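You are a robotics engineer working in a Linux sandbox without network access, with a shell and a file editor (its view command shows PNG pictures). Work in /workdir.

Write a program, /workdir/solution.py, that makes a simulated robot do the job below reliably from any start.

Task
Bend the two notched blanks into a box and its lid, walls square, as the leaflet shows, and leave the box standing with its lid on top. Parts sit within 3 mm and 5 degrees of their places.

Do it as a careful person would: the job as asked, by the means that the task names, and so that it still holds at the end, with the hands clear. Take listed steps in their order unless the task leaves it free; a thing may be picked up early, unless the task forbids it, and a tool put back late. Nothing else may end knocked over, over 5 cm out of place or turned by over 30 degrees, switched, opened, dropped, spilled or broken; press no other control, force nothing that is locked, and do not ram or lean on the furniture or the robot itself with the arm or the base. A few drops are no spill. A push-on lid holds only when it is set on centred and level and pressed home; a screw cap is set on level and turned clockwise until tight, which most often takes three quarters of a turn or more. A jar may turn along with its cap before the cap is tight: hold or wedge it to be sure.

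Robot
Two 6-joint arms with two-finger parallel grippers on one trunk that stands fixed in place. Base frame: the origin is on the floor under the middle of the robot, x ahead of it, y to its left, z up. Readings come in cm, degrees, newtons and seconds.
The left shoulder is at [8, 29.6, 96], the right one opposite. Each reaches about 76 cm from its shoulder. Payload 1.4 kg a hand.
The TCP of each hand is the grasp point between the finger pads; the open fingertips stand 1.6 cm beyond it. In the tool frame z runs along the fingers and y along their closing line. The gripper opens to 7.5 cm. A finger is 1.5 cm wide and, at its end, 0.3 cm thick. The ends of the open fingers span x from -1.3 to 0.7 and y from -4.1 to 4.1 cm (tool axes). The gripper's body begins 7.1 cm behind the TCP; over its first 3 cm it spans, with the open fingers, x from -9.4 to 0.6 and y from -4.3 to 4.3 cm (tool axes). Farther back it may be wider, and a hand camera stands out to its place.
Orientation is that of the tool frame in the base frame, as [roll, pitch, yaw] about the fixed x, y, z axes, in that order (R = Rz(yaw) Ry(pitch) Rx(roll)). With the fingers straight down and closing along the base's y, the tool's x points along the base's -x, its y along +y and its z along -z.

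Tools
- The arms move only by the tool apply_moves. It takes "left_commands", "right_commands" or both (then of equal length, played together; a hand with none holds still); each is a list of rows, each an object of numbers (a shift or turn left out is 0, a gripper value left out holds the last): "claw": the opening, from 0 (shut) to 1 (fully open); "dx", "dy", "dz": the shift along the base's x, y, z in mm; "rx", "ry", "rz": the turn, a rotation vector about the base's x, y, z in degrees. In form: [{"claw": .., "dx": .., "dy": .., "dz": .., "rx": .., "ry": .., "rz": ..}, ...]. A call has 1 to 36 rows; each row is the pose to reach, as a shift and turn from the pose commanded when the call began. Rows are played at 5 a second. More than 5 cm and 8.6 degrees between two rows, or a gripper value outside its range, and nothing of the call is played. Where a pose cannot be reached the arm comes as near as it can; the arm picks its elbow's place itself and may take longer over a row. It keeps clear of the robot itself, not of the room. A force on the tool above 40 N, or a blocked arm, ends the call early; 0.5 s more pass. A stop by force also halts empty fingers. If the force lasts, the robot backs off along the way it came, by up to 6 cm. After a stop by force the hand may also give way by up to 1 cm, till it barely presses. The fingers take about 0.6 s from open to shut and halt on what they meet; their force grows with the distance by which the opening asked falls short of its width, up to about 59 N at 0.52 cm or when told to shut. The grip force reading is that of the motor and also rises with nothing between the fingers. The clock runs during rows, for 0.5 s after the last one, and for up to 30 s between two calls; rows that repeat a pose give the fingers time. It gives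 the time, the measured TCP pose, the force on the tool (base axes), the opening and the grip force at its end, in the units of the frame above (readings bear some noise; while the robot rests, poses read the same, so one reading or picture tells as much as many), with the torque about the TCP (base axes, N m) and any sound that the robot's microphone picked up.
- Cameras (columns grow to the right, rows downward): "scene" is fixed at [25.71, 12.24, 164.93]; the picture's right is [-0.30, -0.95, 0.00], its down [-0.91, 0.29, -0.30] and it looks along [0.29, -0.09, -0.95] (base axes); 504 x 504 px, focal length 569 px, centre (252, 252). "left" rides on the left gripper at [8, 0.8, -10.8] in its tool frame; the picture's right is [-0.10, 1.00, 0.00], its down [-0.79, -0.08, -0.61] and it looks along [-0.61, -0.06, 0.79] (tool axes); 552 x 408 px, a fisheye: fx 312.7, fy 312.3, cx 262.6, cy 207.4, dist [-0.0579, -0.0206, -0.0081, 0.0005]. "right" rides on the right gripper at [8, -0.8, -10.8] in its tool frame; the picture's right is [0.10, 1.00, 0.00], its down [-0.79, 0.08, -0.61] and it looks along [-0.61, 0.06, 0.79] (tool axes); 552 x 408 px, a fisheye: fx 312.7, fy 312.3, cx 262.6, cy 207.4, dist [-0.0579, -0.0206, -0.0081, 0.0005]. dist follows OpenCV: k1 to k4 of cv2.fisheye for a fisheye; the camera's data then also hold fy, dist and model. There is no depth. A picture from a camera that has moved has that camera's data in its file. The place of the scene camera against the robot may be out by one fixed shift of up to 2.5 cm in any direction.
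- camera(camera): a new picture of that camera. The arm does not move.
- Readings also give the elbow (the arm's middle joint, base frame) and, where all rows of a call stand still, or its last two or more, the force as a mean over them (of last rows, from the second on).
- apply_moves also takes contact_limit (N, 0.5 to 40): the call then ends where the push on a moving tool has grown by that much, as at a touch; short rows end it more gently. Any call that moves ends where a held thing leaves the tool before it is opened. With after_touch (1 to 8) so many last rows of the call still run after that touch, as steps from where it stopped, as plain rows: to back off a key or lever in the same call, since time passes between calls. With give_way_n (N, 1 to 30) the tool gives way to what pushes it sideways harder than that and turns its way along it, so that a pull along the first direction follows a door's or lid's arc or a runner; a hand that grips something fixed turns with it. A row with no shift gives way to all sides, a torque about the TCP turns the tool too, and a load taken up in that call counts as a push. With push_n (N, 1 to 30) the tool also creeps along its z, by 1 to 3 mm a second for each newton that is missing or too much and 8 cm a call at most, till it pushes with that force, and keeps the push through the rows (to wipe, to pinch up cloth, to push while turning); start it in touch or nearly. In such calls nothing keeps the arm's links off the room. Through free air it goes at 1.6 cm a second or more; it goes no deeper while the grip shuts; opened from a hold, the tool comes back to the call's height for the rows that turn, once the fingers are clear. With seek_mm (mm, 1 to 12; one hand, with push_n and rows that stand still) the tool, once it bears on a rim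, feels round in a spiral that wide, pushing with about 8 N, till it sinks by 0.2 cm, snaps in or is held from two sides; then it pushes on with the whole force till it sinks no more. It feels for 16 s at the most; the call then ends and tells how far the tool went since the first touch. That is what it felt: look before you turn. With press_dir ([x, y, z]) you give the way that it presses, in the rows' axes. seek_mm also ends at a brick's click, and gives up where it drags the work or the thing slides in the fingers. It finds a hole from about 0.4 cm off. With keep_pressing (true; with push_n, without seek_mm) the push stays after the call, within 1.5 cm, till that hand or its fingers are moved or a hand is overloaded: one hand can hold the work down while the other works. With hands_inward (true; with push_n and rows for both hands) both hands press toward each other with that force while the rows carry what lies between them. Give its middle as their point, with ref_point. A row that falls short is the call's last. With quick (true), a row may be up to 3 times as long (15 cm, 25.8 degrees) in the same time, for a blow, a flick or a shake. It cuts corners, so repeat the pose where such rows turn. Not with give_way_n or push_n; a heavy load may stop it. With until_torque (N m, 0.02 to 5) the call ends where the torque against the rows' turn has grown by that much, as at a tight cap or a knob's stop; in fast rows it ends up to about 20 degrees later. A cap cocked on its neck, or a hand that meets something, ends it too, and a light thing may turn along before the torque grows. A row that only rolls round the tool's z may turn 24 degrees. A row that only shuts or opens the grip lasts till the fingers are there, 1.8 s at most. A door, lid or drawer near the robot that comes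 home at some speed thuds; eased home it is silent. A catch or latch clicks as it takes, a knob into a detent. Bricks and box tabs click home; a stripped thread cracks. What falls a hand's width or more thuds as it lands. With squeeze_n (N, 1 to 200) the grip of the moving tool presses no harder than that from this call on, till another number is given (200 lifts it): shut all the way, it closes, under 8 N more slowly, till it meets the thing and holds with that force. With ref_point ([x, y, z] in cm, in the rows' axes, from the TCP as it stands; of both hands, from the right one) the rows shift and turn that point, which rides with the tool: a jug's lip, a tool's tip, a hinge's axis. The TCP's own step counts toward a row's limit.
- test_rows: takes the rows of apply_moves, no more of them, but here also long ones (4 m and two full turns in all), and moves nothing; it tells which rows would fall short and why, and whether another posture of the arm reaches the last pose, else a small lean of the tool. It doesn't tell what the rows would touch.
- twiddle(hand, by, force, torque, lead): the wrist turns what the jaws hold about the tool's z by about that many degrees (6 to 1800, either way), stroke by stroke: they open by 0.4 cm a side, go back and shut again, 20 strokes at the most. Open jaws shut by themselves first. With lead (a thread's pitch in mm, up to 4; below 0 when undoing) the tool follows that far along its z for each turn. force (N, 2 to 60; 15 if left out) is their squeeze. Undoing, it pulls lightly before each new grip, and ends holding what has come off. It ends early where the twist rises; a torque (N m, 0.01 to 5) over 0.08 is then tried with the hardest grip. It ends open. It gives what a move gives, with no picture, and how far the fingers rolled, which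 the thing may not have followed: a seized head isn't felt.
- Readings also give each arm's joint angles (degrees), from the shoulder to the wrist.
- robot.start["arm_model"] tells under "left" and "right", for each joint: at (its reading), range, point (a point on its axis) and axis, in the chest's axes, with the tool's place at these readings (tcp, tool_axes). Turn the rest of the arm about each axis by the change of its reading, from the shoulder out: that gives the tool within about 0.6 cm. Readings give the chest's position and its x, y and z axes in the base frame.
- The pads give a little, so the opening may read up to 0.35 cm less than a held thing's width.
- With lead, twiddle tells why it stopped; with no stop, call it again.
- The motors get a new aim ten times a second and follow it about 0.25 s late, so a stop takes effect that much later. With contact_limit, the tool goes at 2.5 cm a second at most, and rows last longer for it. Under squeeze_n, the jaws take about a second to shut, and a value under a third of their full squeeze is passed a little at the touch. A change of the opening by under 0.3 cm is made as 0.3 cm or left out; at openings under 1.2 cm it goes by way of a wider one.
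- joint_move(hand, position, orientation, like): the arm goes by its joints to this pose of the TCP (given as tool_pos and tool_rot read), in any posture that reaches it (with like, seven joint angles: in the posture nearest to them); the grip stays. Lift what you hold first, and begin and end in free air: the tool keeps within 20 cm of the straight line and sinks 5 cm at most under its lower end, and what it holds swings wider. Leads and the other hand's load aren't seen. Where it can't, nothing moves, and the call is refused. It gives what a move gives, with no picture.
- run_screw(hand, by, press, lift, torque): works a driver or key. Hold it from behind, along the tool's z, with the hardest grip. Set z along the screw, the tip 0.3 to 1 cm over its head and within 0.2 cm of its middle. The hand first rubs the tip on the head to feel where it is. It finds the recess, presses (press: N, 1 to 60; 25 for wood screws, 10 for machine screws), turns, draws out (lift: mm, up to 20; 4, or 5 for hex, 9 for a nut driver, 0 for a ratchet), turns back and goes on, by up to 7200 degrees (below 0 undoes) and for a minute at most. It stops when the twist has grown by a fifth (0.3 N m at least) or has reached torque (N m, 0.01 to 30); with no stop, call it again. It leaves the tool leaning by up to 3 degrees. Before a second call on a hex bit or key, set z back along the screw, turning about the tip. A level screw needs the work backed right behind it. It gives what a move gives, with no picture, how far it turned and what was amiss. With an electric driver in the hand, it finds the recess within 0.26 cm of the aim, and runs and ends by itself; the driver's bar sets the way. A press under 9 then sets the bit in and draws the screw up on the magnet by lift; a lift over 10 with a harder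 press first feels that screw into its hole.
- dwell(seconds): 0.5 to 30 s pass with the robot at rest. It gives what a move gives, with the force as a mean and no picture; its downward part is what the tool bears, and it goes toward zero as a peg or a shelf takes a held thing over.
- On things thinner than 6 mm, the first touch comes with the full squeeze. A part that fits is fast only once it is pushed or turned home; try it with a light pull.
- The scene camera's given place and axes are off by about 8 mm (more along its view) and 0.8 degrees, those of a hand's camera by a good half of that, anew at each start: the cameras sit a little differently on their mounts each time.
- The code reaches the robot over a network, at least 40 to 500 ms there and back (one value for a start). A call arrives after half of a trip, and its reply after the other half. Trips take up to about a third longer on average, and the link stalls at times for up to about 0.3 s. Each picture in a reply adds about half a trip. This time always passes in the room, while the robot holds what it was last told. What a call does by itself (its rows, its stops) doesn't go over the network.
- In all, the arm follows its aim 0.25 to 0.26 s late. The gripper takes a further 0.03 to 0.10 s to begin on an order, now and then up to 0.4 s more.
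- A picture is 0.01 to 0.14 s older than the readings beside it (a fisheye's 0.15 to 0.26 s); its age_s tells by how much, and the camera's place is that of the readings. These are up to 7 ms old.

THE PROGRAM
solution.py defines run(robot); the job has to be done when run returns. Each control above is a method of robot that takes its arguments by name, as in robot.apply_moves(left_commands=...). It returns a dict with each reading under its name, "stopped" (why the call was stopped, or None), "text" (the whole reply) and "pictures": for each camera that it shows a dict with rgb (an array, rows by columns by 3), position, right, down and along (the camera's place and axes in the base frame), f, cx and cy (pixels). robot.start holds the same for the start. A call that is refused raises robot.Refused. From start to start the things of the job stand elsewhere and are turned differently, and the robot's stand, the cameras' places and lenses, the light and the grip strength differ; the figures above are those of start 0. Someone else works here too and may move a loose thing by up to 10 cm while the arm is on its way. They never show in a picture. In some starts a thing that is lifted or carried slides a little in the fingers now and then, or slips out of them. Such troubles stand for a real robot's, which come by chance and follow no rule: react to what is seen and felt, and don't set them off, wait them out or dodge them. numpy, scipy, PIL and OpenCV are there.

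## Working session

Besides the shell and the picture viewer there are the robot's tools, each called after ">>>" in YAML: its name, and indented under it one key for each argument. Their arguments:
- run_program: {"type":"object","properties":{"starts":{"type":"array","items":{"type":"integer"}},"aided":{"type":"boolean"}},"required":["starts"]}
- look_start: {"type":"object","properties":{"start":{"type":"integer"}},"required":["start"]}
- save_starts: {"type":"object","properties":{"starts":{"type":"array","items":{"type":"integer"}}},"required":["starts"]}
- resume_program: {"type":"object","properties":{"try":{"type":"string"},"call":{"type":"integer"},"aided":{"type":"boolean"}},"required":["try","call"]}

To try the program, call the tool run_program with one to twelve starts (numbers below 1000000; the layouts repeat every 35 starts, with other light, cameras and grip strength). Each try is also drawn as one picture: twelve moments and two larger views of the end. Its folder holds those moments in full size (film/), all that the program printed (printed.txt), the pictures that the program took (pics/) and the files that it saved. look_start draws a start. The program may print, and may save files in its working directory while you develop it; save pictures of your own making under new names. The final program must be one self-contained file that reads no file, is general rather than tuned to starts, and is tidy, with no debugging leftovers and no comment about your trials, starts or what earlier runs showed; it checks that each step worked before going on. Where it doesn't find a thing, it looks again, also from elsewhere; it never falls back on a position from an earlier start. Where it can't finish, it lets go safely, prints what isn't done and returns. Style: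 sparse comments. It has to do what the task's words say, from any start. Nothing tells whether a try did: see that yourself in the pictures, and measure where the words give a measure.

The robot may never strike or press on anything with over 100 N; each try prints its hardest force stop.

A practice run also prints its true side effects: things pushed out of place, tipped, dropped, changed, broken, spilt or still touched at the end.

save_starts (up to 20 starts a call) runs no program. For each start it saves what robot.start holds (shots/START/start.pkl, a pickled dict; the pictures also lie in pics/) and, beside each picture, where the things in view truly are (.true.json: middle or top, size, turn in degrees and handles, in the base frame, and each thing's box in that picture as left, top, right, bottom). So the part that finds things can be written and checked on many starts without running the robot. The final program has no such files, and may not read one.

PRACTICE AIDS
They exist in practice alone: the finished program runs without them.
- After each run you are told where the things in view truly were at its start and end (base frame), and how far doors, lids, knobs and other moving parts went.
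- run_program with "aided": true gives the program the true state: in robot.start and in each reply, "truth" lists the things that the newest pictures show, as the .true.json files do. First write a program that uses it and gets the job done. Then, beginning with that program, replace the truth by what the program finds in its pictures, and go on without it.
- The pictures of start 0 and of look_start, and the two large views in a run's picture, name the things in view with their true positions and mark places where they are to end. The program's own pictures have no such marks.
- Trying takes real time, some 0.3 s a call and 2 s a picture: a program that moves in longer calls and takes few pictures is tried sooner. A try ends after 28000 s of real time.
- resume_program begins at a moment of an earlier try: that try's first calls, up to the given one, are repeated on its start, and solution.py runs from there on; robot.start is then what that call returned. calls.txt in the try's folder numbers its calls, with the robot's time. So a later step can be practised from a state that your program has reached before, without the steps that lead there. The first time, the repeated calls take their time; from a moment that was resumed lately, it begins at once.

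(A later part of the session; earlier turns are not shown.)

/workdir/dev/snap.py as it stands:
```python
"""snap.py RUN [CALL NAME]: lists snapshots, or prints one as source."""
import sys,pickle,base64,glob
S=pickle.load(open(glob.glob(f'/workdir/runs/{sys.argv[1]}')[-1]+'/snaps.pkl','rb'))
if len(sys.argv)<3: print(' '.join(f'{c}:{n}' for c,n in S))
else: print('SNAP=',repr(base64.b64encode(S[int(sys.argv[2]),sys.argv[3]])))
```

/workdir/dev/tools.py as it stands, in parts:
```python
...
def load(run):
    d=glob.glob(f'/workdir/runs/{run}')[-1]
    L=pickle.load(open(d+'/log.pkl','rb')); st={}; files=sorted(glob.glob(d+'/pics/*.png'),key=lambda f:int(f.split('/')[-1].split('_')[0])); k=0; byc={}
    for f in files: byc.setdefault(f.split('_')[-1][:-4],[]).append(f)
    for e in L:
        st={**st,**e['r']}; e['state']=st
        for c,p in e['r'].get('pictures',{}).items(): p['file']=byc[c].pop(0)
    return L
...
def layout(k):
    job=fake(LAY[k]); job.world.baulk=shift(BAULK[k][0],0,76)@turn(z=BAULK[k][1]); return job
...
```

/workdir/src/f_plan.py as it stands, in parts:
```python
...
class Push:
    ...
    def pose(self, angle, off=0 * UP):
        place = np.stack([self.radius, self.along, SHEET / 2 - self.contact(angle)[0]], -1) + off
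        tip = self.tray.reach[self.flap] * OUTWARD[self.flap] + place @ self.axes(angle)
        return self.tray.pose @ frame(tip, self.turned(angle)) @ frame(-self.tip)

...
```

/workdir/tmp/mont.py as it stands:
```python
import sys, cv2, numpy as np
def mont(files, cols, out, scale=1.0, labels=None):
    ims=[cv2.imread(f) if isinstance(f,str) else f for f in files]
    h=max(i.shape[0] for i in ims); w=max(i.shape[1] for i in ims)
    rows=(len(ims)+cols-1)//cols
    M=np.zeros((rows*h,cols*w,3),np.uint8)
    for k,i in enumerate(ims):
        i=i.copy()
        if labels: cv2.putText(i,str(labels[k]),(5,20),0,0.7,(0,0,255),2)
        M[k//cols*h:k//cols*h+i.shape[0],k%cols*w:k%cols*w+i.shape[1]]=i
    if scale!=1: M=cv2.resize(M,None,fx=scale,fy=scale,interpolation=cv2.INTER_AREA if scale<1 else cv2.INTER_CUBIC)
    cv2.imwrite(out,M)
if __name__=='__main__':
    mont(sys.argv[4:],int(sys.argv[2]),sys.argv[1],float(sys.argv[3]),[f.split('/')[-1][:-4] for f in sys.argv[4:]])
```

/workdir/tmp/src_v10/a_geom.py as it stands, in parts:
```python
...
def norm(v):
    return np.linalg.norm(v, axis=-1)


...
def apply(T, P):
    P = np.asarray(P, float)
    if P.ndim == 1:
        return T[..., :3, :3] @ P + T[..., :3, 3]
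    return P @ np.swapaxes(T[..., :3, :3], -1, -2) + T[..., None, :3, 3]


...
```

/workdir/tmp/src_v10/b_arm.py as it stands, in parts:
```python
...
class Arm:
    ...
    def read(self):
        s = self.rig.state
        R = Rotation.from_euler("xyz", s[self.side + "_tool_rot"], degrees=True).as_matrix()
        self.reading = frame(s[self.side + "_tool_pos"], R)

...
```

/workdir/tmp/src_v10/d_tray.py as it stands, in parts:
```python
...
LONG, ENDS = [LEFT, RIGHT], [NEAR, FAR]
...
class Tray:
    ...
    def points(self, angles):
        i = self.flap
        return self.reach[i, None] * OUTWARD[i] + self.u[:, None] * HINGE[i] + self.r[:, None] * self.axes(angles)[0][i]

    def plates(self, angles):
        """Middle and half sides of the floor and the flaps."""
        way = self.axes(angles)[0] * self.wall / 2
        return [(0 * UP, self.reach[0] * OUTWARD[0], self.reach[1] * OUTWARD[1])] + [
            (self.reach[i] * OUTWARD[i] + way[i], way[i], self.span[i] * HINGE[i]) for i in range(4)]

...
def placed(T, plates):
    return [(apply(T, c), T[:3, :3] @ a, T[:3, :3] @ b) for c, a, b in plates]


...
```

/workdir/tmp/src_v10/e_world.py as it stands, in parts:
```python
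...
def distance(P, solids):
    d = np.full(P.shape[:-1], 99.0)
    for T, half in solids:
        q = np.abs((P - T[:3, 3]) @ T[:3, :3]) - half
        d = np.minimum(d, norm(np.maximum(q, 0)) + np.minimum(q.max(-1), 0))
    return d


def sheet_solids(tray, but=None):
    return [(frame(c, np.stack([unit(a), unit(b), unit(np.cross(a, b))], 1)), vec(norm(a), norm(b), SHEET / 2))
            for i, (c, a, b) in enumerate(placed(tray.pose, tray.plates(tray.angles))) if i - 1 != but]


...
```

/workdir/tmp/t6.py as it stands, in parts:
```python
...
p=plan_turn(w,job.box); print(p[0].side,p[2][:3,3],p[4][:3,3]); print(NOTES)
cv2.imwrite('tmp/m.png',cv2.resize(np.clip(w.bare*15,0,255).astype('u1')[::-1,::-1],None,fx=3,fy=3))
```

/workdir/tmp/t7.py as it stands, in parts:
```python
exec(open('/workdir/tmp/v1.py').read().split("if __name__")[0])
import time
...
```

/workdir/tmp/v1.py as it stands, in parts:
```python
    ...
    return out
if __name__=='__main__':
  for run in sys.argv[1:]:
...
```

>>> run_program:
  starts: [13,15,11,16]
  aided: true

```text
start 13: the program ran to its end; ended at 1056 s after 558 calls; force stops 3, the hardest at 45 N; side effects: none; picture: runs/077_start13/film.png
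truly, at the start (base frame, cm): 
truly, at the end (base frame, cm): wide box blank middle [44.3, 20.0, 80.4], turned 10.0 degrees; narrow lid blank middle [53.7, 10.4, 76.0], turned -27.0 degrees; second end box flap middle [37.4, 18.8, 78.6], turned to 90.0 degrees (shut 0.0, open 90.0); second long box flap middle [43.8, 22.6, 78.6], turned to 90.8 degrees (shut 0.0, open 90.0); square steel offcut middle [41.6, -49.7, 76.2], turned 174.0 degrees; square steel offcut middle [41.3, -52.2, 76.1], turned 104.0 degrees; box forming block middle [44.3, 19.9, 78.2], turned 10.0 degrees; square steel offcut middle [44.7, -51.1, 76.2], turned 148.0 degrees; square steel offcut middle [47.9, -49.0, 76.3], turned 160.0 degrees; first long box flap middle [44.7, 17.3, 78.6], turned to 90.8 degrees (shut 0.0, open 90.0); square steel offcut middle [41.5, -55.4, 76.3], turned 118.0 degrees; square steel offcut middle [46.5, -53.5, 76.0], turned 111.0 degrees; square steel offcut middle [49.7, -50.8, 76.2], turned 137.0 degrees; square steel offcut middle [40.5, -59.7, 76.1], turned 143.0 degrees; square steel offcut middle [47.7, -56.7, 76.3], turned 178.0 degrees; square steel offcut middle [44.8, -59.1, 76.3], turned 154.0 degrees
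truly, parts that move: first long box flap turns from 0 (shut) to 90 (open) degrees: 21.4 at the start, 21.4 to 90.9 on the way, 90.8 at the end; second long box flap turns from 0 (shut) to 90 (open) degrees: 29.4 at the start, 29.4 to 91 on the way, 90.8 at the end; second long lid flap turns from 0 (shut) to 90 (open) degrees: 0 at the start, 0 to 0 on the way, -0 at the end; first end box flap turns from 0 (shut) to 90 (open) degrees: 0 at the start, 0 to 91.4 on the way, 91.2 at the end; second end lid flap turns from 0 (shut) to 90 (open) degrees: 0 at the start, -0.1 to 0.1 on the way, -0.1 at the end; first long lid flap turns from 0 (shut) to 90 (open) degrees: 0 at the start, -0.1 to 0 on the way, -0.1 at the end; second end box flap turns from 0 (shut) to 90 (open) degrees: 0 at the start, 0 to 90.2 on the way, 90 at the end; first end lid flap turns from 0 (shut) to 90 (open) degrees: 0 at the start, 0 to 0 on the way, 0 at the end
Looking again: lost sight of the lid.
Looking again: lost sight of the lid.
Looking again: lost sight of the lid.
Looking again: lost sight of the lid.
Looking again: lost sight of the lid.
Looking again: lost sight of the lid.
Looking again: not found: lid.
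Looking again: not found: lid.
Looking again: lost sight of the lid.
Looking again: the right arm was stopped on its way.
Not done: the walls of the lid are not all bent square; the lid is not seen to be on the standing box

start 15: the program ran to its end; ended at 1540 s after 896 calls; force stops 0; side effects: none; picture: runs/077_start15/film.png
truly, at the start (base frame, cm): 
truly, at the end (base frame, cm): narrow lid blank middle [37.7, -8.9, 79.7], turned 1.0 degrees; square steel offcut middle [36.6, -44.7, 76.2], turned 174.0 degrees; square steel offcut middle [36.3, -47.2, 76.1], turned 104.0 degrees; square steel offcut middle [39.7, -46.1, 76.2], turned 148.0 degrees; square steel offcut middle [42.9, -44.0, 76.3], turned 160.0 degrees; square steel offcut middle [36.5, -50.4, 76.3], turned 118.0 degrees; square steel offcut middle [41.5, -48.5, 76.0], turned 111.0 degrees; square steel offcut middle [44.7, -45.8, 76.2], turned 137.0 degrees; square steel offcut middle [35.5, -54.7, 76.1], turned 143.0 degrees; square steel offcut middle [42.7, -51.7, 76.3], turned 178.0 degrees; box forming block middle [42.5, 17.6, 78.2], turned -42.0 degrees; square steel offcut middle [39.8, -54.1, 76.3], turned 154.0 degrees; square steel offcut middle [44.6, -52.1, 76.1], turned 129.0 degrees; first long lid flap middle [37.8, -11.8, 78.6], turned to 90.4 degrees (shut 0.0, open 90.0); first long box flap middle [37.8, -11.7, 77.8], turned to 91.6 degrees (shut 0.0, open 90.0); square steel offcut middle [47.3, -53.5, 76.3], turned 98.0 degrees
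truly, parts that move: second long lid flap turns from 0 (shut) to 90 (open) degrees: 0 at the start, 0 to 92.6 on the way, 92.6 at the end; first long lid flap turns from 0 (shut) to 90 (open) degrees: 0 at the start, 0 to 90.4 on the way, 90.4 at the end; first end lid flap turns from 0 (shut) to 90 (open) degrees: 0 at the start, 0 to 91.8 on the way, 91.5 at the end; first end box flap turns from 0 (shut) to 90 (open) degrees: 90.2 at the start, 90.2 to 90.2 on the way, 90.2 at the end; first long box flap turns from 0 (shut) to 90 (open) degrees: 90.9 at the start, 90.8 to 91.6 on the way, 91.6 at the end; second end lid flap turns from 0 (shut) to 90 (open) degrees: 0 at the start, 0 to 90.9 on the way, 90.7 at the end; second long box flap turns from 0 (shut) to 90 (open) degrees: 90.8 at the start, 90.6 to 91.6 on the way, 91.6 at the end; second end box flap turns from 0 (shut) to 90 (open) degrees: 91 at the start, 91 to 91 on the way, 91 at the end
Looking again: the lid slipped in the right hand.
Done: the box stands with its lid on.

start 11: the program ran to its end; ended at 780 s after 403 calls; force stops 0; side effects: none; picture: runs/077_start11/film.png
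truly, at the start (base frame, cm): 
truly, at the end (base frame, cm): wide box blank middle [41.8, 2.3, 80.5], turned -73.0 degrees; narrow lid blank middle [39.7, -11.2, 78.5], turned 11.0 degrees; first long lid flap middle [40.3, -14.9, 79.9], turned to 0.0 degrees (shut 0.0, open 90.0); small tapping hammer middle [43.6, -37.6, 76.9], turned -170.0 degrees; second end lid flap middle [31.6, -12.7, 77.7], turned to 0.0 degrees (shut 0.0, open 90.0); lid forming block middle [42.4, -14.6, 77.5], turned 26.0 degrees; second end box flap middle [39.8, 9.0, 78.7], turned to 91.0 degrees (shut 0.0, open 90.0); second long lid flap middle [39.2, -7.4, 77.1], turned to 0.0 degrees (shut 0.0, open 90.0); first end lid flap middle [47.9, -9.6, 79.4], turned to -0.0 degrees (shut 0.0, open 90.0); square steel offcut middle [36.6, -64.7, 76.2], turned 174.0 degrees; square steel offcut middle [42.9, -64.0, 76.3], turned 160.0 degrees; lid middle [63.2, -53.5, 91.2], turned 94.0 degrees; square steel offcut middle [39.8, -66.1, 76.2], turned 148.0 degrees; square steel offcut middle [36.3, -67.2, 76.1], turned 104.0 degrees; first end box flap middle [43.8, -4.4, 78.7], turned to 90.6 degrees (shut 0.0, open 90.0); square steel offcut middle [44.7, -65.8, 76.2], turned 137.0 degrees
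truly, parts that move: first long box flap turns from 0 (shut) to 90 (open) degrees: 31.5 at the start, 31.5 to 91.6 on the way, 91.3 at the end; second long box flap turns from 0 (shut) to 90 (open) degrees: 27.1 at the start, 27.1 to 90 on the way, 89.9 at the end; second long lid flap turns from 0 (shut) to 90 (open) degrees: 0 at the start, 0 to 0 on the way, 0 at the end; first end box flap turns from 0 (shut) to 90 (open) degrees: 0 at the start, 0 to 90.6 on the way, 90.6 at the end; second end box flap turns from 0 (shut) to 90 (open) degrees: 0 at the start, 0 to 91.1 on the way, 91 at the end; first end lid flap turns from 0 (shut) to 90 (open) degrees: 0 at the start, 0 to 0 on the way, -0 at the end; first long lid flap turns from 0 (shut) to 90 (open) degrees: 0 at the start, 0 to 0 on the way, 0 at the end; second end lid flap turns from 0 (shut) to 90 (open) degrees: 0 at the start, 0 to 0 on the way, 0 at the end
Looking again: not found: lid.
Looking again: not found: lid.
Looking again: not found: lid.
Looking again: not found: lid.
Looking again: not found: lid.
Looking again: not found: lid.
Looking again: not found: lid.
Looking again: not found: lid.
Looking again: not found: lid.
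Looking again: not found: lid.
Not done: the walls of the lid are not all bent square; the lid is not seen to be on the standing box

start 16: the program ran to its end; ended at 1074 s after 594 calls; force stops 0; side effects: none; picture: runs/077_start16/film.png
truly, at the start (base frame, cm): 
truly, at the end (base frame, cm): narrow lid blank middle [43.9, 14.6, 79.7], turned 16.0 degrees; second long lid flap middle [43.1, 17.4, 78.6], turned to 91.0 degrees (shut 0.0, open 90.0); lid forming block middle [45.1, -16.5, 77.5], turned 28.0 degrees; first long box flap middle [43.1, 17.1, 77.8], turned to 91.9 degrees (shut 0.0, open 90.0); second end lid flap middle [36.9, 12.6, 78.6], turned to 87.3 degrees (shut 0.0, open 90.0); second end box flap middle [37.1, 12.6, 77.8], turned to 90.2 degrees (shut 0.0, open 90.0); small tapping hammer middle [48.6, -32.6, 76.9], turned -170.0 degrees; square steel offcut middle [41.6, -59.7, 76.2], turned 174.0 degrees; first long lid flap middle [44.7, 11.8, 78.6], turned to 91.0 degrees (shut 0.0, open 90.0); second long box flap middle [44.6, 12.0, 77.8], turned to 91.4 degrees (shut 0.0, open 90.0); square steel offcut middle [41.3, -62.2, 76.1], turned 104.0 degrees; square steel offcut middle [47.9, -59.0, 76.3], turned 160.0 degrees; square steel offcut middle [44.8, -61.1, 76.2], turned 148.0 degrees; square steel offcut middle [49.7, -60.8, 76.2], turned 137.0 degrees; square steel offcut middle [41.5, -65.4, 76.3], turned 118.0 degrees; square steel offcut middle [46.5, -63.5, 76.0], turned 111.0 degrees
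truly, parts that move: second long lid flap turns from 0 (shut) to 90 (open) degrees: 0 at the start, 0 to 91 on the way, 91 at the end; first long lid flap turns from 0 (shut) to 90 (open) degrees: 0 at the start, 0 to 91 on the way, 91 at the end; first end lid flap turns from 0 (shut) to 90 (open) degrees: 0 at the start, 0 to 64.2 on the way, 64.2 at the end; first long box flap turns from 0 (shut) to 90 (open) degrees: 91.2 at the start, 91.2 to 91.9 on the way, 91.9 at the end; second end box flap turns from 0 (shut) to 90 (open) degrees: 90.3 at the start, 90.2 to 90.3 on the way, 90.2 at the end; second end lid flap turns from 0 (shut) to 90 (open) degrees: 0 at the start, 0 to 87.3 on the way, 87.3 at the end; second long box flap turns from 0 (shut) to 90 (open) degrees: 90.5 at the start, 90.5 to 91.4 on the way, 91.4 at the end; first end box flap turns from 0 (shut) to 90 (open) degrees: 90.9 at the start, 90.9 to 90.9 on the way, 90.9 at the end
Looking again: the lid slipped in the right hand.
Done: the box stands with its lid on.
```

```bash
cd /workdir; cat > tmp/g3.py <<'E'
exec(open('/workdir/dev/tools.py').read())
# when did the lid blank / blocks first move
for run in sys.argv[1:]:
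    L=load(run); last={}; n=0
    for i,e in enumerate(L):
        for t in e['r'].get('truth',[]):
            if t['name'] in('narrow lid blank','lid forming block'):
                c=np.array(t['centre']); p=last.get(t['name'])
                if p is None or norm(c-p[0])>.25 or abs(t['yaw']-p[1])>2:
                    if n<12: print(run,i,t['name'][:8],c,t['yaw'],t.get('tilt'))
                    n+=1; last[t['name']]=c,t['yaw']
    print([k for k in pickle.load(open(f'/workdir/runs/{run}/snaps.pkl','rb'))][:18])
E
python3 tmp/g3.py 077_start13 077_start11; grep -h "slew \|plan \|travel\|slewn" runs/077_start13/notes.txt | head -6 | cut -c1-200;  grep -h "slew \|plan \|travel\|slewn" runs/077_start11/notes.txt | head -6 | cut -c1-200
```

```text
077_start13 39 narrow l [45.2  4.4 79.1] -36.0 180
077_start13 39 lid form [45.2  4.4 77.5] -36.0 0
077_start13 42 narrow l [45.1  4.9 81.7] -34.0 157
077_start13 45 narrow l [45.3  6.7 82.7] -28.0 140
077_start13 48 narrow l [48.6 11.  79.4] 4.0 139
077_start13 54 narrow l [48.5 11.  79.1] 2.0 143
077_start13 57 narrow l [48.   9.6 79.1] -9.0 144
077_start13 88 narrow l [47.5 10.9 77.9] -30.0 162
077_start13 92 narrow l [51.9  9.2 77.6] -38.0 163
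077_start13 141 narrow l [51.9  9.  77.8] -37.0 163
077_start13 359 narrow l [51.9  9.  77.5] -37.0 163
077_start13 429 narrow l [52.4  9.5 76.1] -36.0 180
[(0, 'work'), (6, 'survey'), (14, 'form'), (14, 'fold'), (24, 'stroke'), (57, 'squeeze'), (80, 'slew'), (98, 'fold'), (103, 'stroke'), (134, 'press_home'), (144, 'survey'), (156, 'slew'), (176, 'form'), (176, 'fold'), (189, 'work'), (189, 'survey'), (201, 'form'), (201, 'fold')]
077_start11 33 narrow l [ 42.3 -14.5  79.9] 26.0 163
077_start11 33 lid form [ 42.4 -14.6  77.5] 26.0 0
077_start11 36 narrow l [ 42.2 -14.3  80.1] 26.0 158
077_start11 39 narrow l [ 42.3 -14.4  79. ] 25.0 180
077_start11 112 narrow l [ 42.2 -14.3  79.7] 26.0 166
077_start11 115 narrow l [ 41.7 -13.7  79.7] 23.0 161
077_start11 118 narrow l [ 39.8 -11.4  78.8] 10.0 155
077_start11 127 narrow l [ 39.7 -11.2  78.5] 11.0 159
[(0, 'work'), (6, 'survey'), (14, 'form'), (14, 'fold'), (20, 'stroke'), (48, 'squeeze'), (71, 'slew'), (90, 'fold'), (95, 'stroke'), (129, 'press_home'), (143, 'survey'), (169, 'work'), (169, 'survey'), (195, 'work'), (195, 'survey'), (221, 'work'), (221, 'survey'), (247, 'work')]
[14] plan box [3.6 4.2 5.3] 1 [-10.8, -7.4, -3.9, 0.6, 2.8, -2.2] N 16/17 lead [3, 4] 3 [15.5, -21.7, 0.0, 0.0, 2.8, -2.2] N 16/17 lead [7, 13]
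[80] slew left box 6.00 87.04 0.00 2.44
[98]   slewn [43.51 23.15 80.34] 83.34 [0.0 90.9 0.0 90.8] [43.4 23.0 80.6] 84.0 180 [43.4 23.1 78.2]
[98] plan box [ 2.8  4.4 14.1] 0 [-15.8, 22.3, -88.7, 0.3, 2.8, -1.4] N 6/7 lead [2, 3] 2 [-13.9, -21.9, -96.4, 0.0, 2.6, -1.4] N 7/7 lead [3, 6]
[156] slew left box 0.00 -80.07 -3.00 2.44
[176]   slewn [44.39 19.89 80.5 ] 8.90 [91.2 90.9 90.0 90.9] [44.3 19.9 80.5] 10.0 180 [44.3 19.9 78.2]
[14] plan box [3.3 3.6 3.2] 1 [-3.7, -4.5, 2.5, 0.7, 2.8, 0.0] N 18/18 lead [3, 4] 3 [11.2, -10.3, 3.2, 0.3, 2.9, 0.0] N 16/17 lead [4, 9]
[71] slew left box 3.00 -63.32 0.00 1.38
[90]   slewn [41.4   2.03 80.26] -73.80 [0.0 90.0 0.0 91.6] [41.8 2.4 80.5] -73.0 180 [41.9 2.3 78.2]
[90] plan box [2.7 4.8 4.3] 2 [13.3, -11.3, 96.0, 0.4, 2.8, -1.4] N 6/7 lead [1, 3] 0 [10.0, -19.4, 91.4, 0.5, 2.5, -1.4] N 7/8 lead [2, 6]
```

View /workdir/runs/077_start11/film.png

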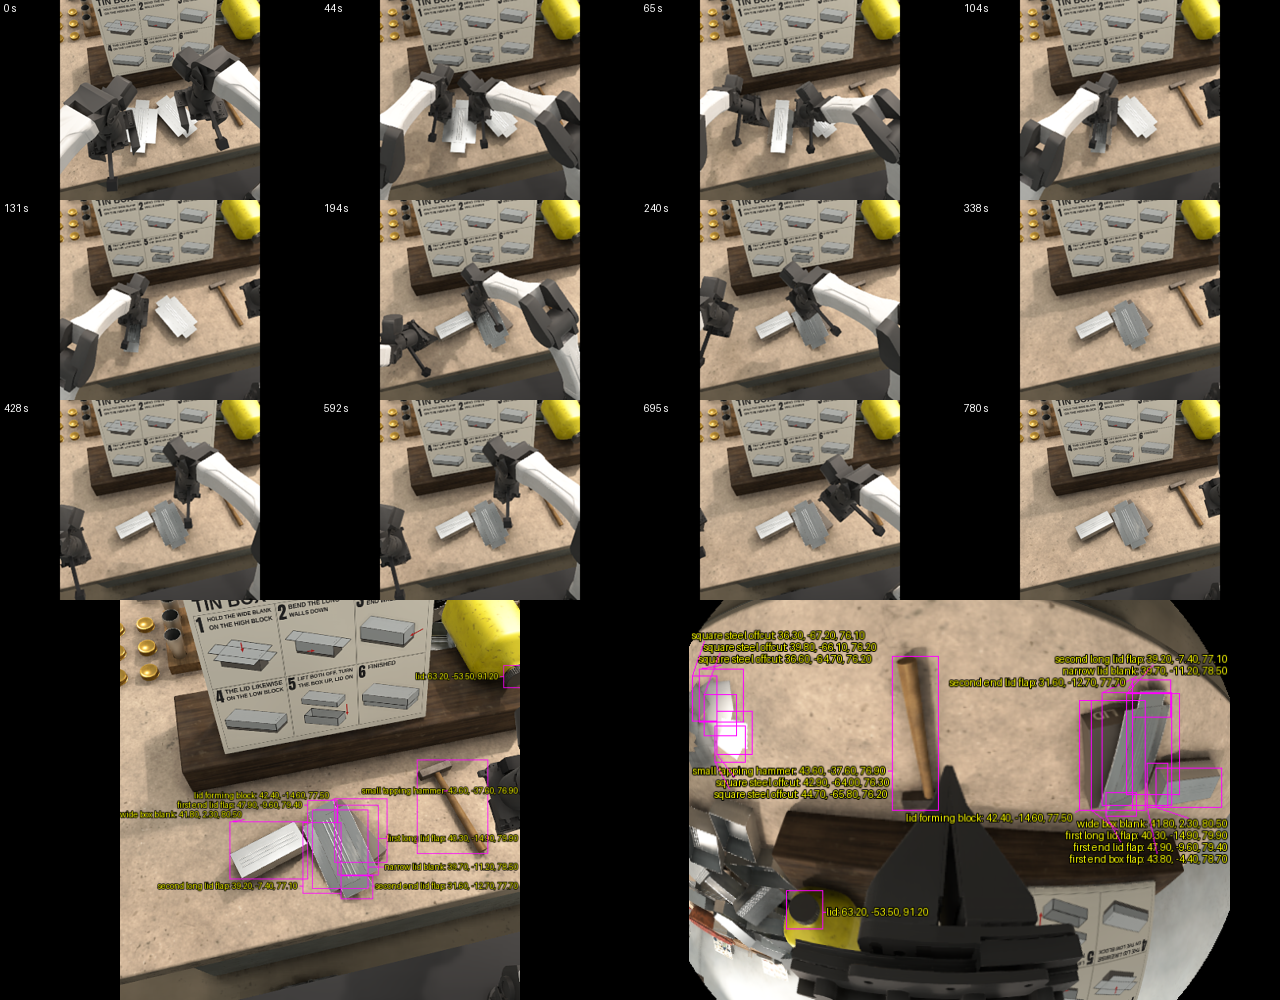

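```bash
cd /workdir; cat > tmp/t9.py <<'E'
exec(open('/workdir/tmp/v1.py').read().split("if __name__")[0])
def sweep(tray,flaps):
    return np.vstack([tray.points(np.where(np.isin(range(4),flaps),a,tray.angles))[np.isin(tray.flap,flaps)][::2] for a in np.arange(0,91,3)])
import matplotlib
E
cat > tmp/t9.py <<'E'
exec(open('/workdir/tmp/v1.py').read().split("if __name__")[0])
def sweep(tray,flaps):
    return np.vstack([tray.points(np.where(np.isin(range(4),flaps),a,tray.angles))[np.isin(tray.flap,flaps)][::2] for a in np.arange(0,91,3)])
im=np.full((4*200,5*260,3),255,'u1')
for lay in range(20):
    job=layout(lay); w=job.world; b,l=w.trays
    P=apply(b.pose,sweep(b,LONG)); d=distance(P,sheet_solids(l)).min()
    l.angles[LONG]=90; d2=distance(P,sheet_solids(l)).min(); l.angles[:]=90; d3=distance(P,sheet_solids(l)).min(); l.angles[:]=0
    print(lay,round(d,1),round(d2,1),round(d3,1),end=' | ')
    for t,c in((l,(255,0,0)),(b,(0,0,255))):
        for C,a,bb in placed(t.pose,t.plates(t.angles)):
            Q=np.array([C+s*a+u*bb for s,u in((1,1),(1,-1),(-1,-1),(-1,1))]); m=(b.pose[:2,3]+l.pose[:2,3])/2
            cv2.polylines(im,[np.round(np.c_[130-(Q[:,1]-m[1])*6+lay%5*260,100-(Q[:,0]-m[0])*6+lay//5*200]).astype('i4')],True,c,1)
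    cv2.putText(im,str(lay),(lay%5*260+5,lay//5*200+20),0,.6,(0,0,0),1)
cv2.imwrite('tmp/m.png',im)
E
python3 tmp/t9.py
```

```text
0 5.6 7.8 7.8 | 1 7.5 9.6 9.6 | 2 6.1 8.1 8.2 | 3 6.3 7.6 8.3 | 4 0.8 2.9 2.9 | 5 3.4 5.5 5.5 | 6 0.0 1.7 1.7 | 7 6.5 8.3 8.5 | 8 7.6 9.8 9.8 | 9 10.7 12.9 12.9 | 10 2.5 4.6 4.6 | 11 0.0 1.6 1.6 | 12 0.1 1.9 2.0 | 13 0.0 0.0 0.4 | 14 6.5 7.3 8.2 | 15 2.2 4.3 4.3 | 16 3.8 5.7 5.9 | 17 7.9 9.4 10.0 | 18 1.1 3.2 3.2 | 19 5.7 6.9 7.6 | 
```

View /workdir/tmp/m.png

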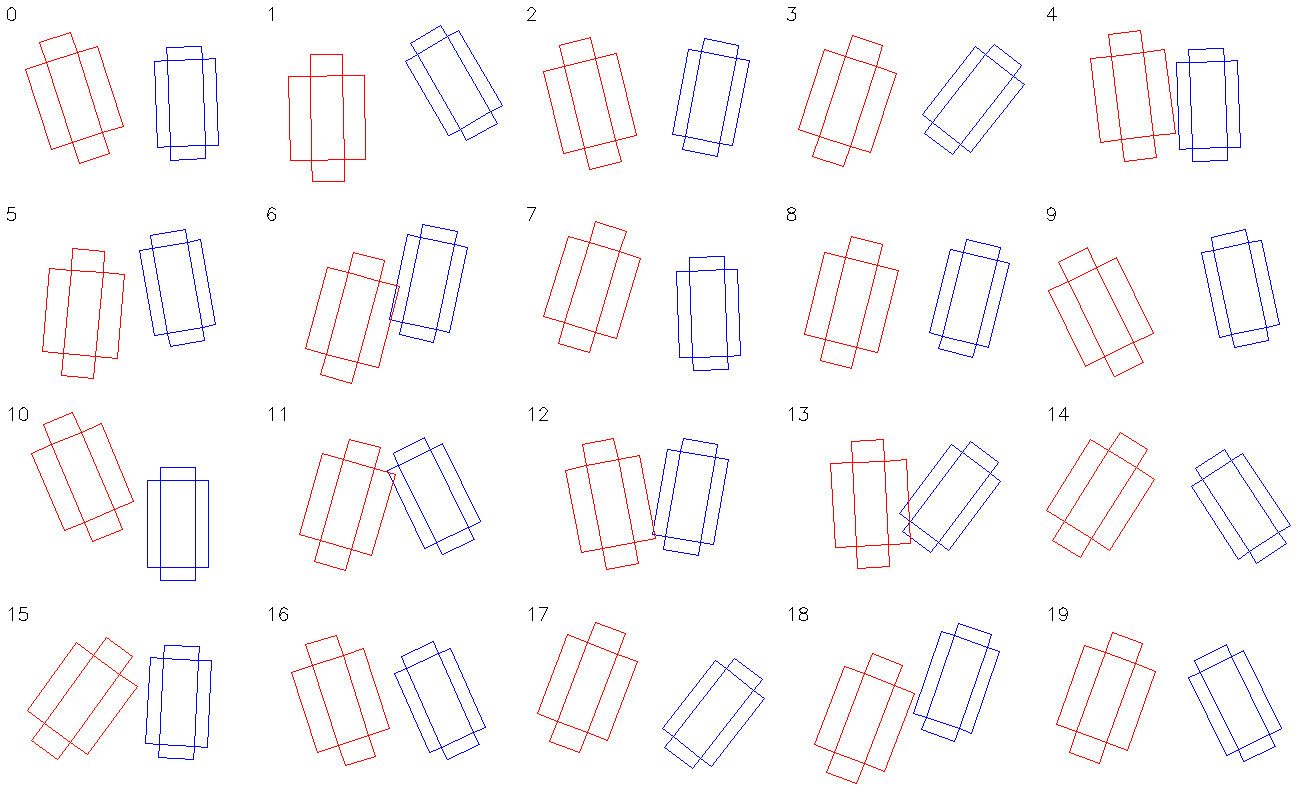

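```bash
cd /workdir; python3 dev/snap.py 077_start16 | tr '\n' ' ' | cut -c130-520; echo; grep  "bent\|plan lid\|  [lr] at \|home \[\|lag\|formed\|see . lid" runs/077_start16/notes.txt | awk '/formed lid/{print; exit} {print}' | tail -62 | sed -E 's/ +/ /g; s/\[4.\.[0-9] -[0-9]*\.[0-9] 77\.5\]//' | cut -c1-140 | awk '/home \[/{h=$0; next} h{print h; h=""} {print}' | tail -44
```

```text
fold 192:stroke 216:fold 223:stroke 251:survey 259:fold 265:stroke 287:squeeze 308:slew 323:fold 328:stroke 356:survey 364:fold 370:stroke 399:press_home 415:survey 423:slew 441:assemble 441:orient 441:turn_over 441:pick 476:set_down 488:orient 488:cover 488:pick 513:work 513:survey 525:assemble 525:orient 533:cover 533:pick 584:survey 

[364] plan lid [5.8 3.6 8.5] 0 [-17.9, 0.3, -37.7, 0.2, 1.4, 0.0] N 13/14 lead [6, 10] 2 [19.1, 1.3, 177.0, 0.2, 1.7, 0.0] N 12/11 lead [6, 
[369] see l lid 93 163 chi 1 [-0.0, 0.3, 0.1, -0.1, 0.0, 0.0] [49, 90, 51, 90]
[370] see r lid 96 114 chi 4 [-0.3, 0.1, 0.0, -0.2, -0.1, -0.2] [49, 90, 50, 90]
[380] see l lid 100 166 chi 2 [0.4, 0.2, -0.3, -0.3, -0.2, -0.0] [50, 90, 47, 90]
[381] see r lid 96 97 chi 2 [-0.2, -0.0, 0.8, -0.1, -0.0, -0.2] [50, 90, 50, 90]
[381] l at 48.13 r 1.58 hold 0.79 [ 0.2 -0.1] F [2. 2. 9.] | [50. 90. 50. 90.]
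[381] r at 45.99 r 1.86 hold 0.56 [0.1 0.1] F [1. 0. 9.] | [50.3 90.3 51.7 90.1] [45.9 -18.5 79.0] 76.0 180 
[383] see l lid 98 164 chi 0 [0.2, 0.1, 0.3, -0.1, -0.0, -0.0] [53, 90, 56, 90]
[384] see r lid 97 98 chi 1 [0.0, 0.4, -0.2, -0.0, -0.1, -0.1] [53, 90, 54, 90]
[384] l at 51.91 r 1.63 hold 0.75 [ 0.3 -0.2] F [-1. -3. 11.] | [53. 90. 54. 90.]
[384] r at 58.62 r 2.20 hold 0.34 [ 0.5 -0.2] F [3. 2. 7.] | [53.1 90.3 57.1 90.1] [45.9 -18.5 79.0] 76.0 180 
[386] see l lid 98 168 chi 0 [0.1, -0.0, -0.1, -0.0, -0.1, -0.0] [60, 90, 60, 90]
[387] see r lid 95 97 chi 1 [-0.1, 0.5, -0.0, -0.1, -0.1, -0.1] [60, 90, 55, 90]
[387] l at 58.31 r 1.58 hold 0.99 [ 0.2 -0. ] F [ 0. -4. 10.] | [60. 90. 55. 90.]
[387] r at 63.74 r 2.21 hold 0.35 [ 0.6 -0.2] F [ 3. -2. 7.] | [59.9 90.3 57.6 90.1] [45.9 -18.6 79.0] 76.0 180 
[389] see l lid 97 165 chi 1 [-0.5, 0.2, -0.1, -0.1, -0.0, 0.0] [61, 90, 61, 90]
[390] see r lid 100 102 chi 1 [-0.2, 0.1, -0.1, -0.1, -0.0, 0.1] [61, 90, 54, 90]
[390] l at 59.99 r 1.30 hold 1.28 [-0.1 -0.3] F [ 1. 1. 14.] | [61. 90. 54. 90.]
[390] r at 62.96 r 2.25 hold 0.34 [ 0.6 -0.2] F [4. 2. 8.] | [61.4 90.3 57.7 90.1] [45.9 -18.6 79.1] 76.0 179 
[392] see l lid 98 169 chi 0 [0.1, -0.0, -0.2, -0.1, 0.0, -0.0] [62, 90, 64, 90]
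[393] see r lid 97 99 chi 2 [-0.2, -0.6, 0.0, 0.0, 0.0, 0.0] [62, 90, 55, 90]
[393] l at 60.48 r 1.32 hold 1.26 [-0. -0.2] F [ 1. -4. 14.] | [62. 90. 55. 90.]
[393] r at 63.39 r 2.21 hold 0.34 [ 0.6 -0.2] F [ 6. -4. 9.] | [62.0 90.3 57.9 90.1] [45.9 -18.6 79.1] 76.0 179 
[395] see l lid 98 171 chi 4 [-1.4, 0.5, 0.1, -0.1, -0.0, 0.2] [63, 90, 73, 90]
[396] see r lid 96 81 chi 2 [-0.5, 0.3, -0.1, -0.0, -0.1, 0.3] [63, 90, 71, 90]
[396] l at 62.77 r 1.36 hold 1.24 [-0. -0.] F [ 1. -1. 16.] | [63. 90. 71. 90.]
[396] r at 77.83 r 2.29 hold 0.64 [ 0.6 -0.2] F [ 3. -3. 9.] | [62.8 90.3 74.3 90.1] [45.9 -18.6 79.4] 76.0 177 
[398] see l lid 50 80 chi 2 [0.2, 0.4, -0.0, 0.2, -0.0, 0.2] [81, 90, 92, 90]
[399] see r lid 62 56 chi 21 [0.6, 1.3, -2.4, -0.5, -0.6, 0.4] [83, 90, 98, 90]
[399] l at 80.27 r 1.44 hold 1.45 [0.1 0.2] F [ 0. -4. 11.] | [83. 90. 92. 90.]
[399] r at 120.62 r 0.66 hold 2.13 [ 0.6 -0.5] F [-3. -3. 7.] | [64.0 90.3 87.3 90.1] [46.0 -17.9 82.2] 76.0 154 
[409] home [16, 16] [0.6, -1.8] [64.1 90.3 87.3 90.1] [46.0 -17.9 82.2] 76.0 154 
[410] see l lid 50 80 chi 1 [-0.1, 0.1, 0.5, 0.2, 0.0, -0.0] [87, 90, 92, 90]
[411] see r lid 42 52 chi 1 [0.1, 0.2, 0.1, -0.2, -0.0, 0.1] [83, 90, 92, 90]
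[411] l at 84.64 r 1.71 hold 1.19 [0.3 0.3] F [-1. -4. 15.] | [83. 90. 92. 90.]
[411] r at 112.72 r 0.66 hold 2.22 [ 0.2 -0. ] F [-6. -1. 17.] | [64.2 90.3 87.3 90.1] [46.0 -17.9 82.2] 76.0 154 
[412] lag left -0.19 [ 3.18 -2.25 -0.94] [64.2 90.3 87.3 90.1] [45.9 -18.6 79.0] 76.0 180 
[412] lag right 0.14 [-2.28 0.86 0.32] [64.2 90.3 87.3 90.1] [45.9 -18.6 79.0] 76.0 180 
[413] bent True [64.2 90.3 87.3 90.1] [45.9 -18.6 79.0] 76.0 180  [88. 90. 88. 90.] [0. 0.23] [0. 0.63]
[419] see r lid 100 192 chi 1 [-0.0, 0.0, 1.3, 0.3, 0.0, 0.0] [90, 90, 88, 90]
[419] see l lid 82 161 chi 1 [0.0, 0.0, 0.2, -0.1, -0.0, 0.0] [89, 90, 88, 90]
[423] see r lid 98 244 chi 1 [-0.0, 0.1, -0.1, -0.0, -0.0, 0.0] [89, 90, 87, 90]
[423] see l lid 86 250 chi 1 [-0.0, 0.1, -0.2, -0.0, 0.0, -0.0] [89, 90, 87, 89]
[423] formed lid [89.2 89.7 86.9 89.2] [64.2 90.3 87.3 90.1] [45.9 -18.6 79.0] 76.0 180 
```

```bash
cd /workdir && wc -l src/*.py && ls runs | tail -8 && cat dev/build.sh
```

```text
    92 src/a_geom.py
   186 src/b_arm.py
   140 src/c_vision.py
   286 src/d_tray.py
   355 src/e_world.py
   437 src/f_plan.py
   697 src/g_job.py
  2193 total
075_start0
076_start12
076_start2
076_start7
077_start11
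077_start13
077_start15
077_start16
#!/bin/bash
# usage: build.sh [experiment.py [RUN CALL NAME]]
cd /workdir
if [ -n "$1" ]; then cat src/[a-y]*.py dev/devlog.py $1 > solution.py; else cat src/*.py dev/devlog.py > solution.py; fi
if [ -n "$2" ]; then python3 dev/snap.py $2 $3 $4 >> solution.py; fi
cat >> solution.py <<'F'
_run = run
def run(robot): devrun(robot, _run)
F
python3 -m py_compile solution.py
```

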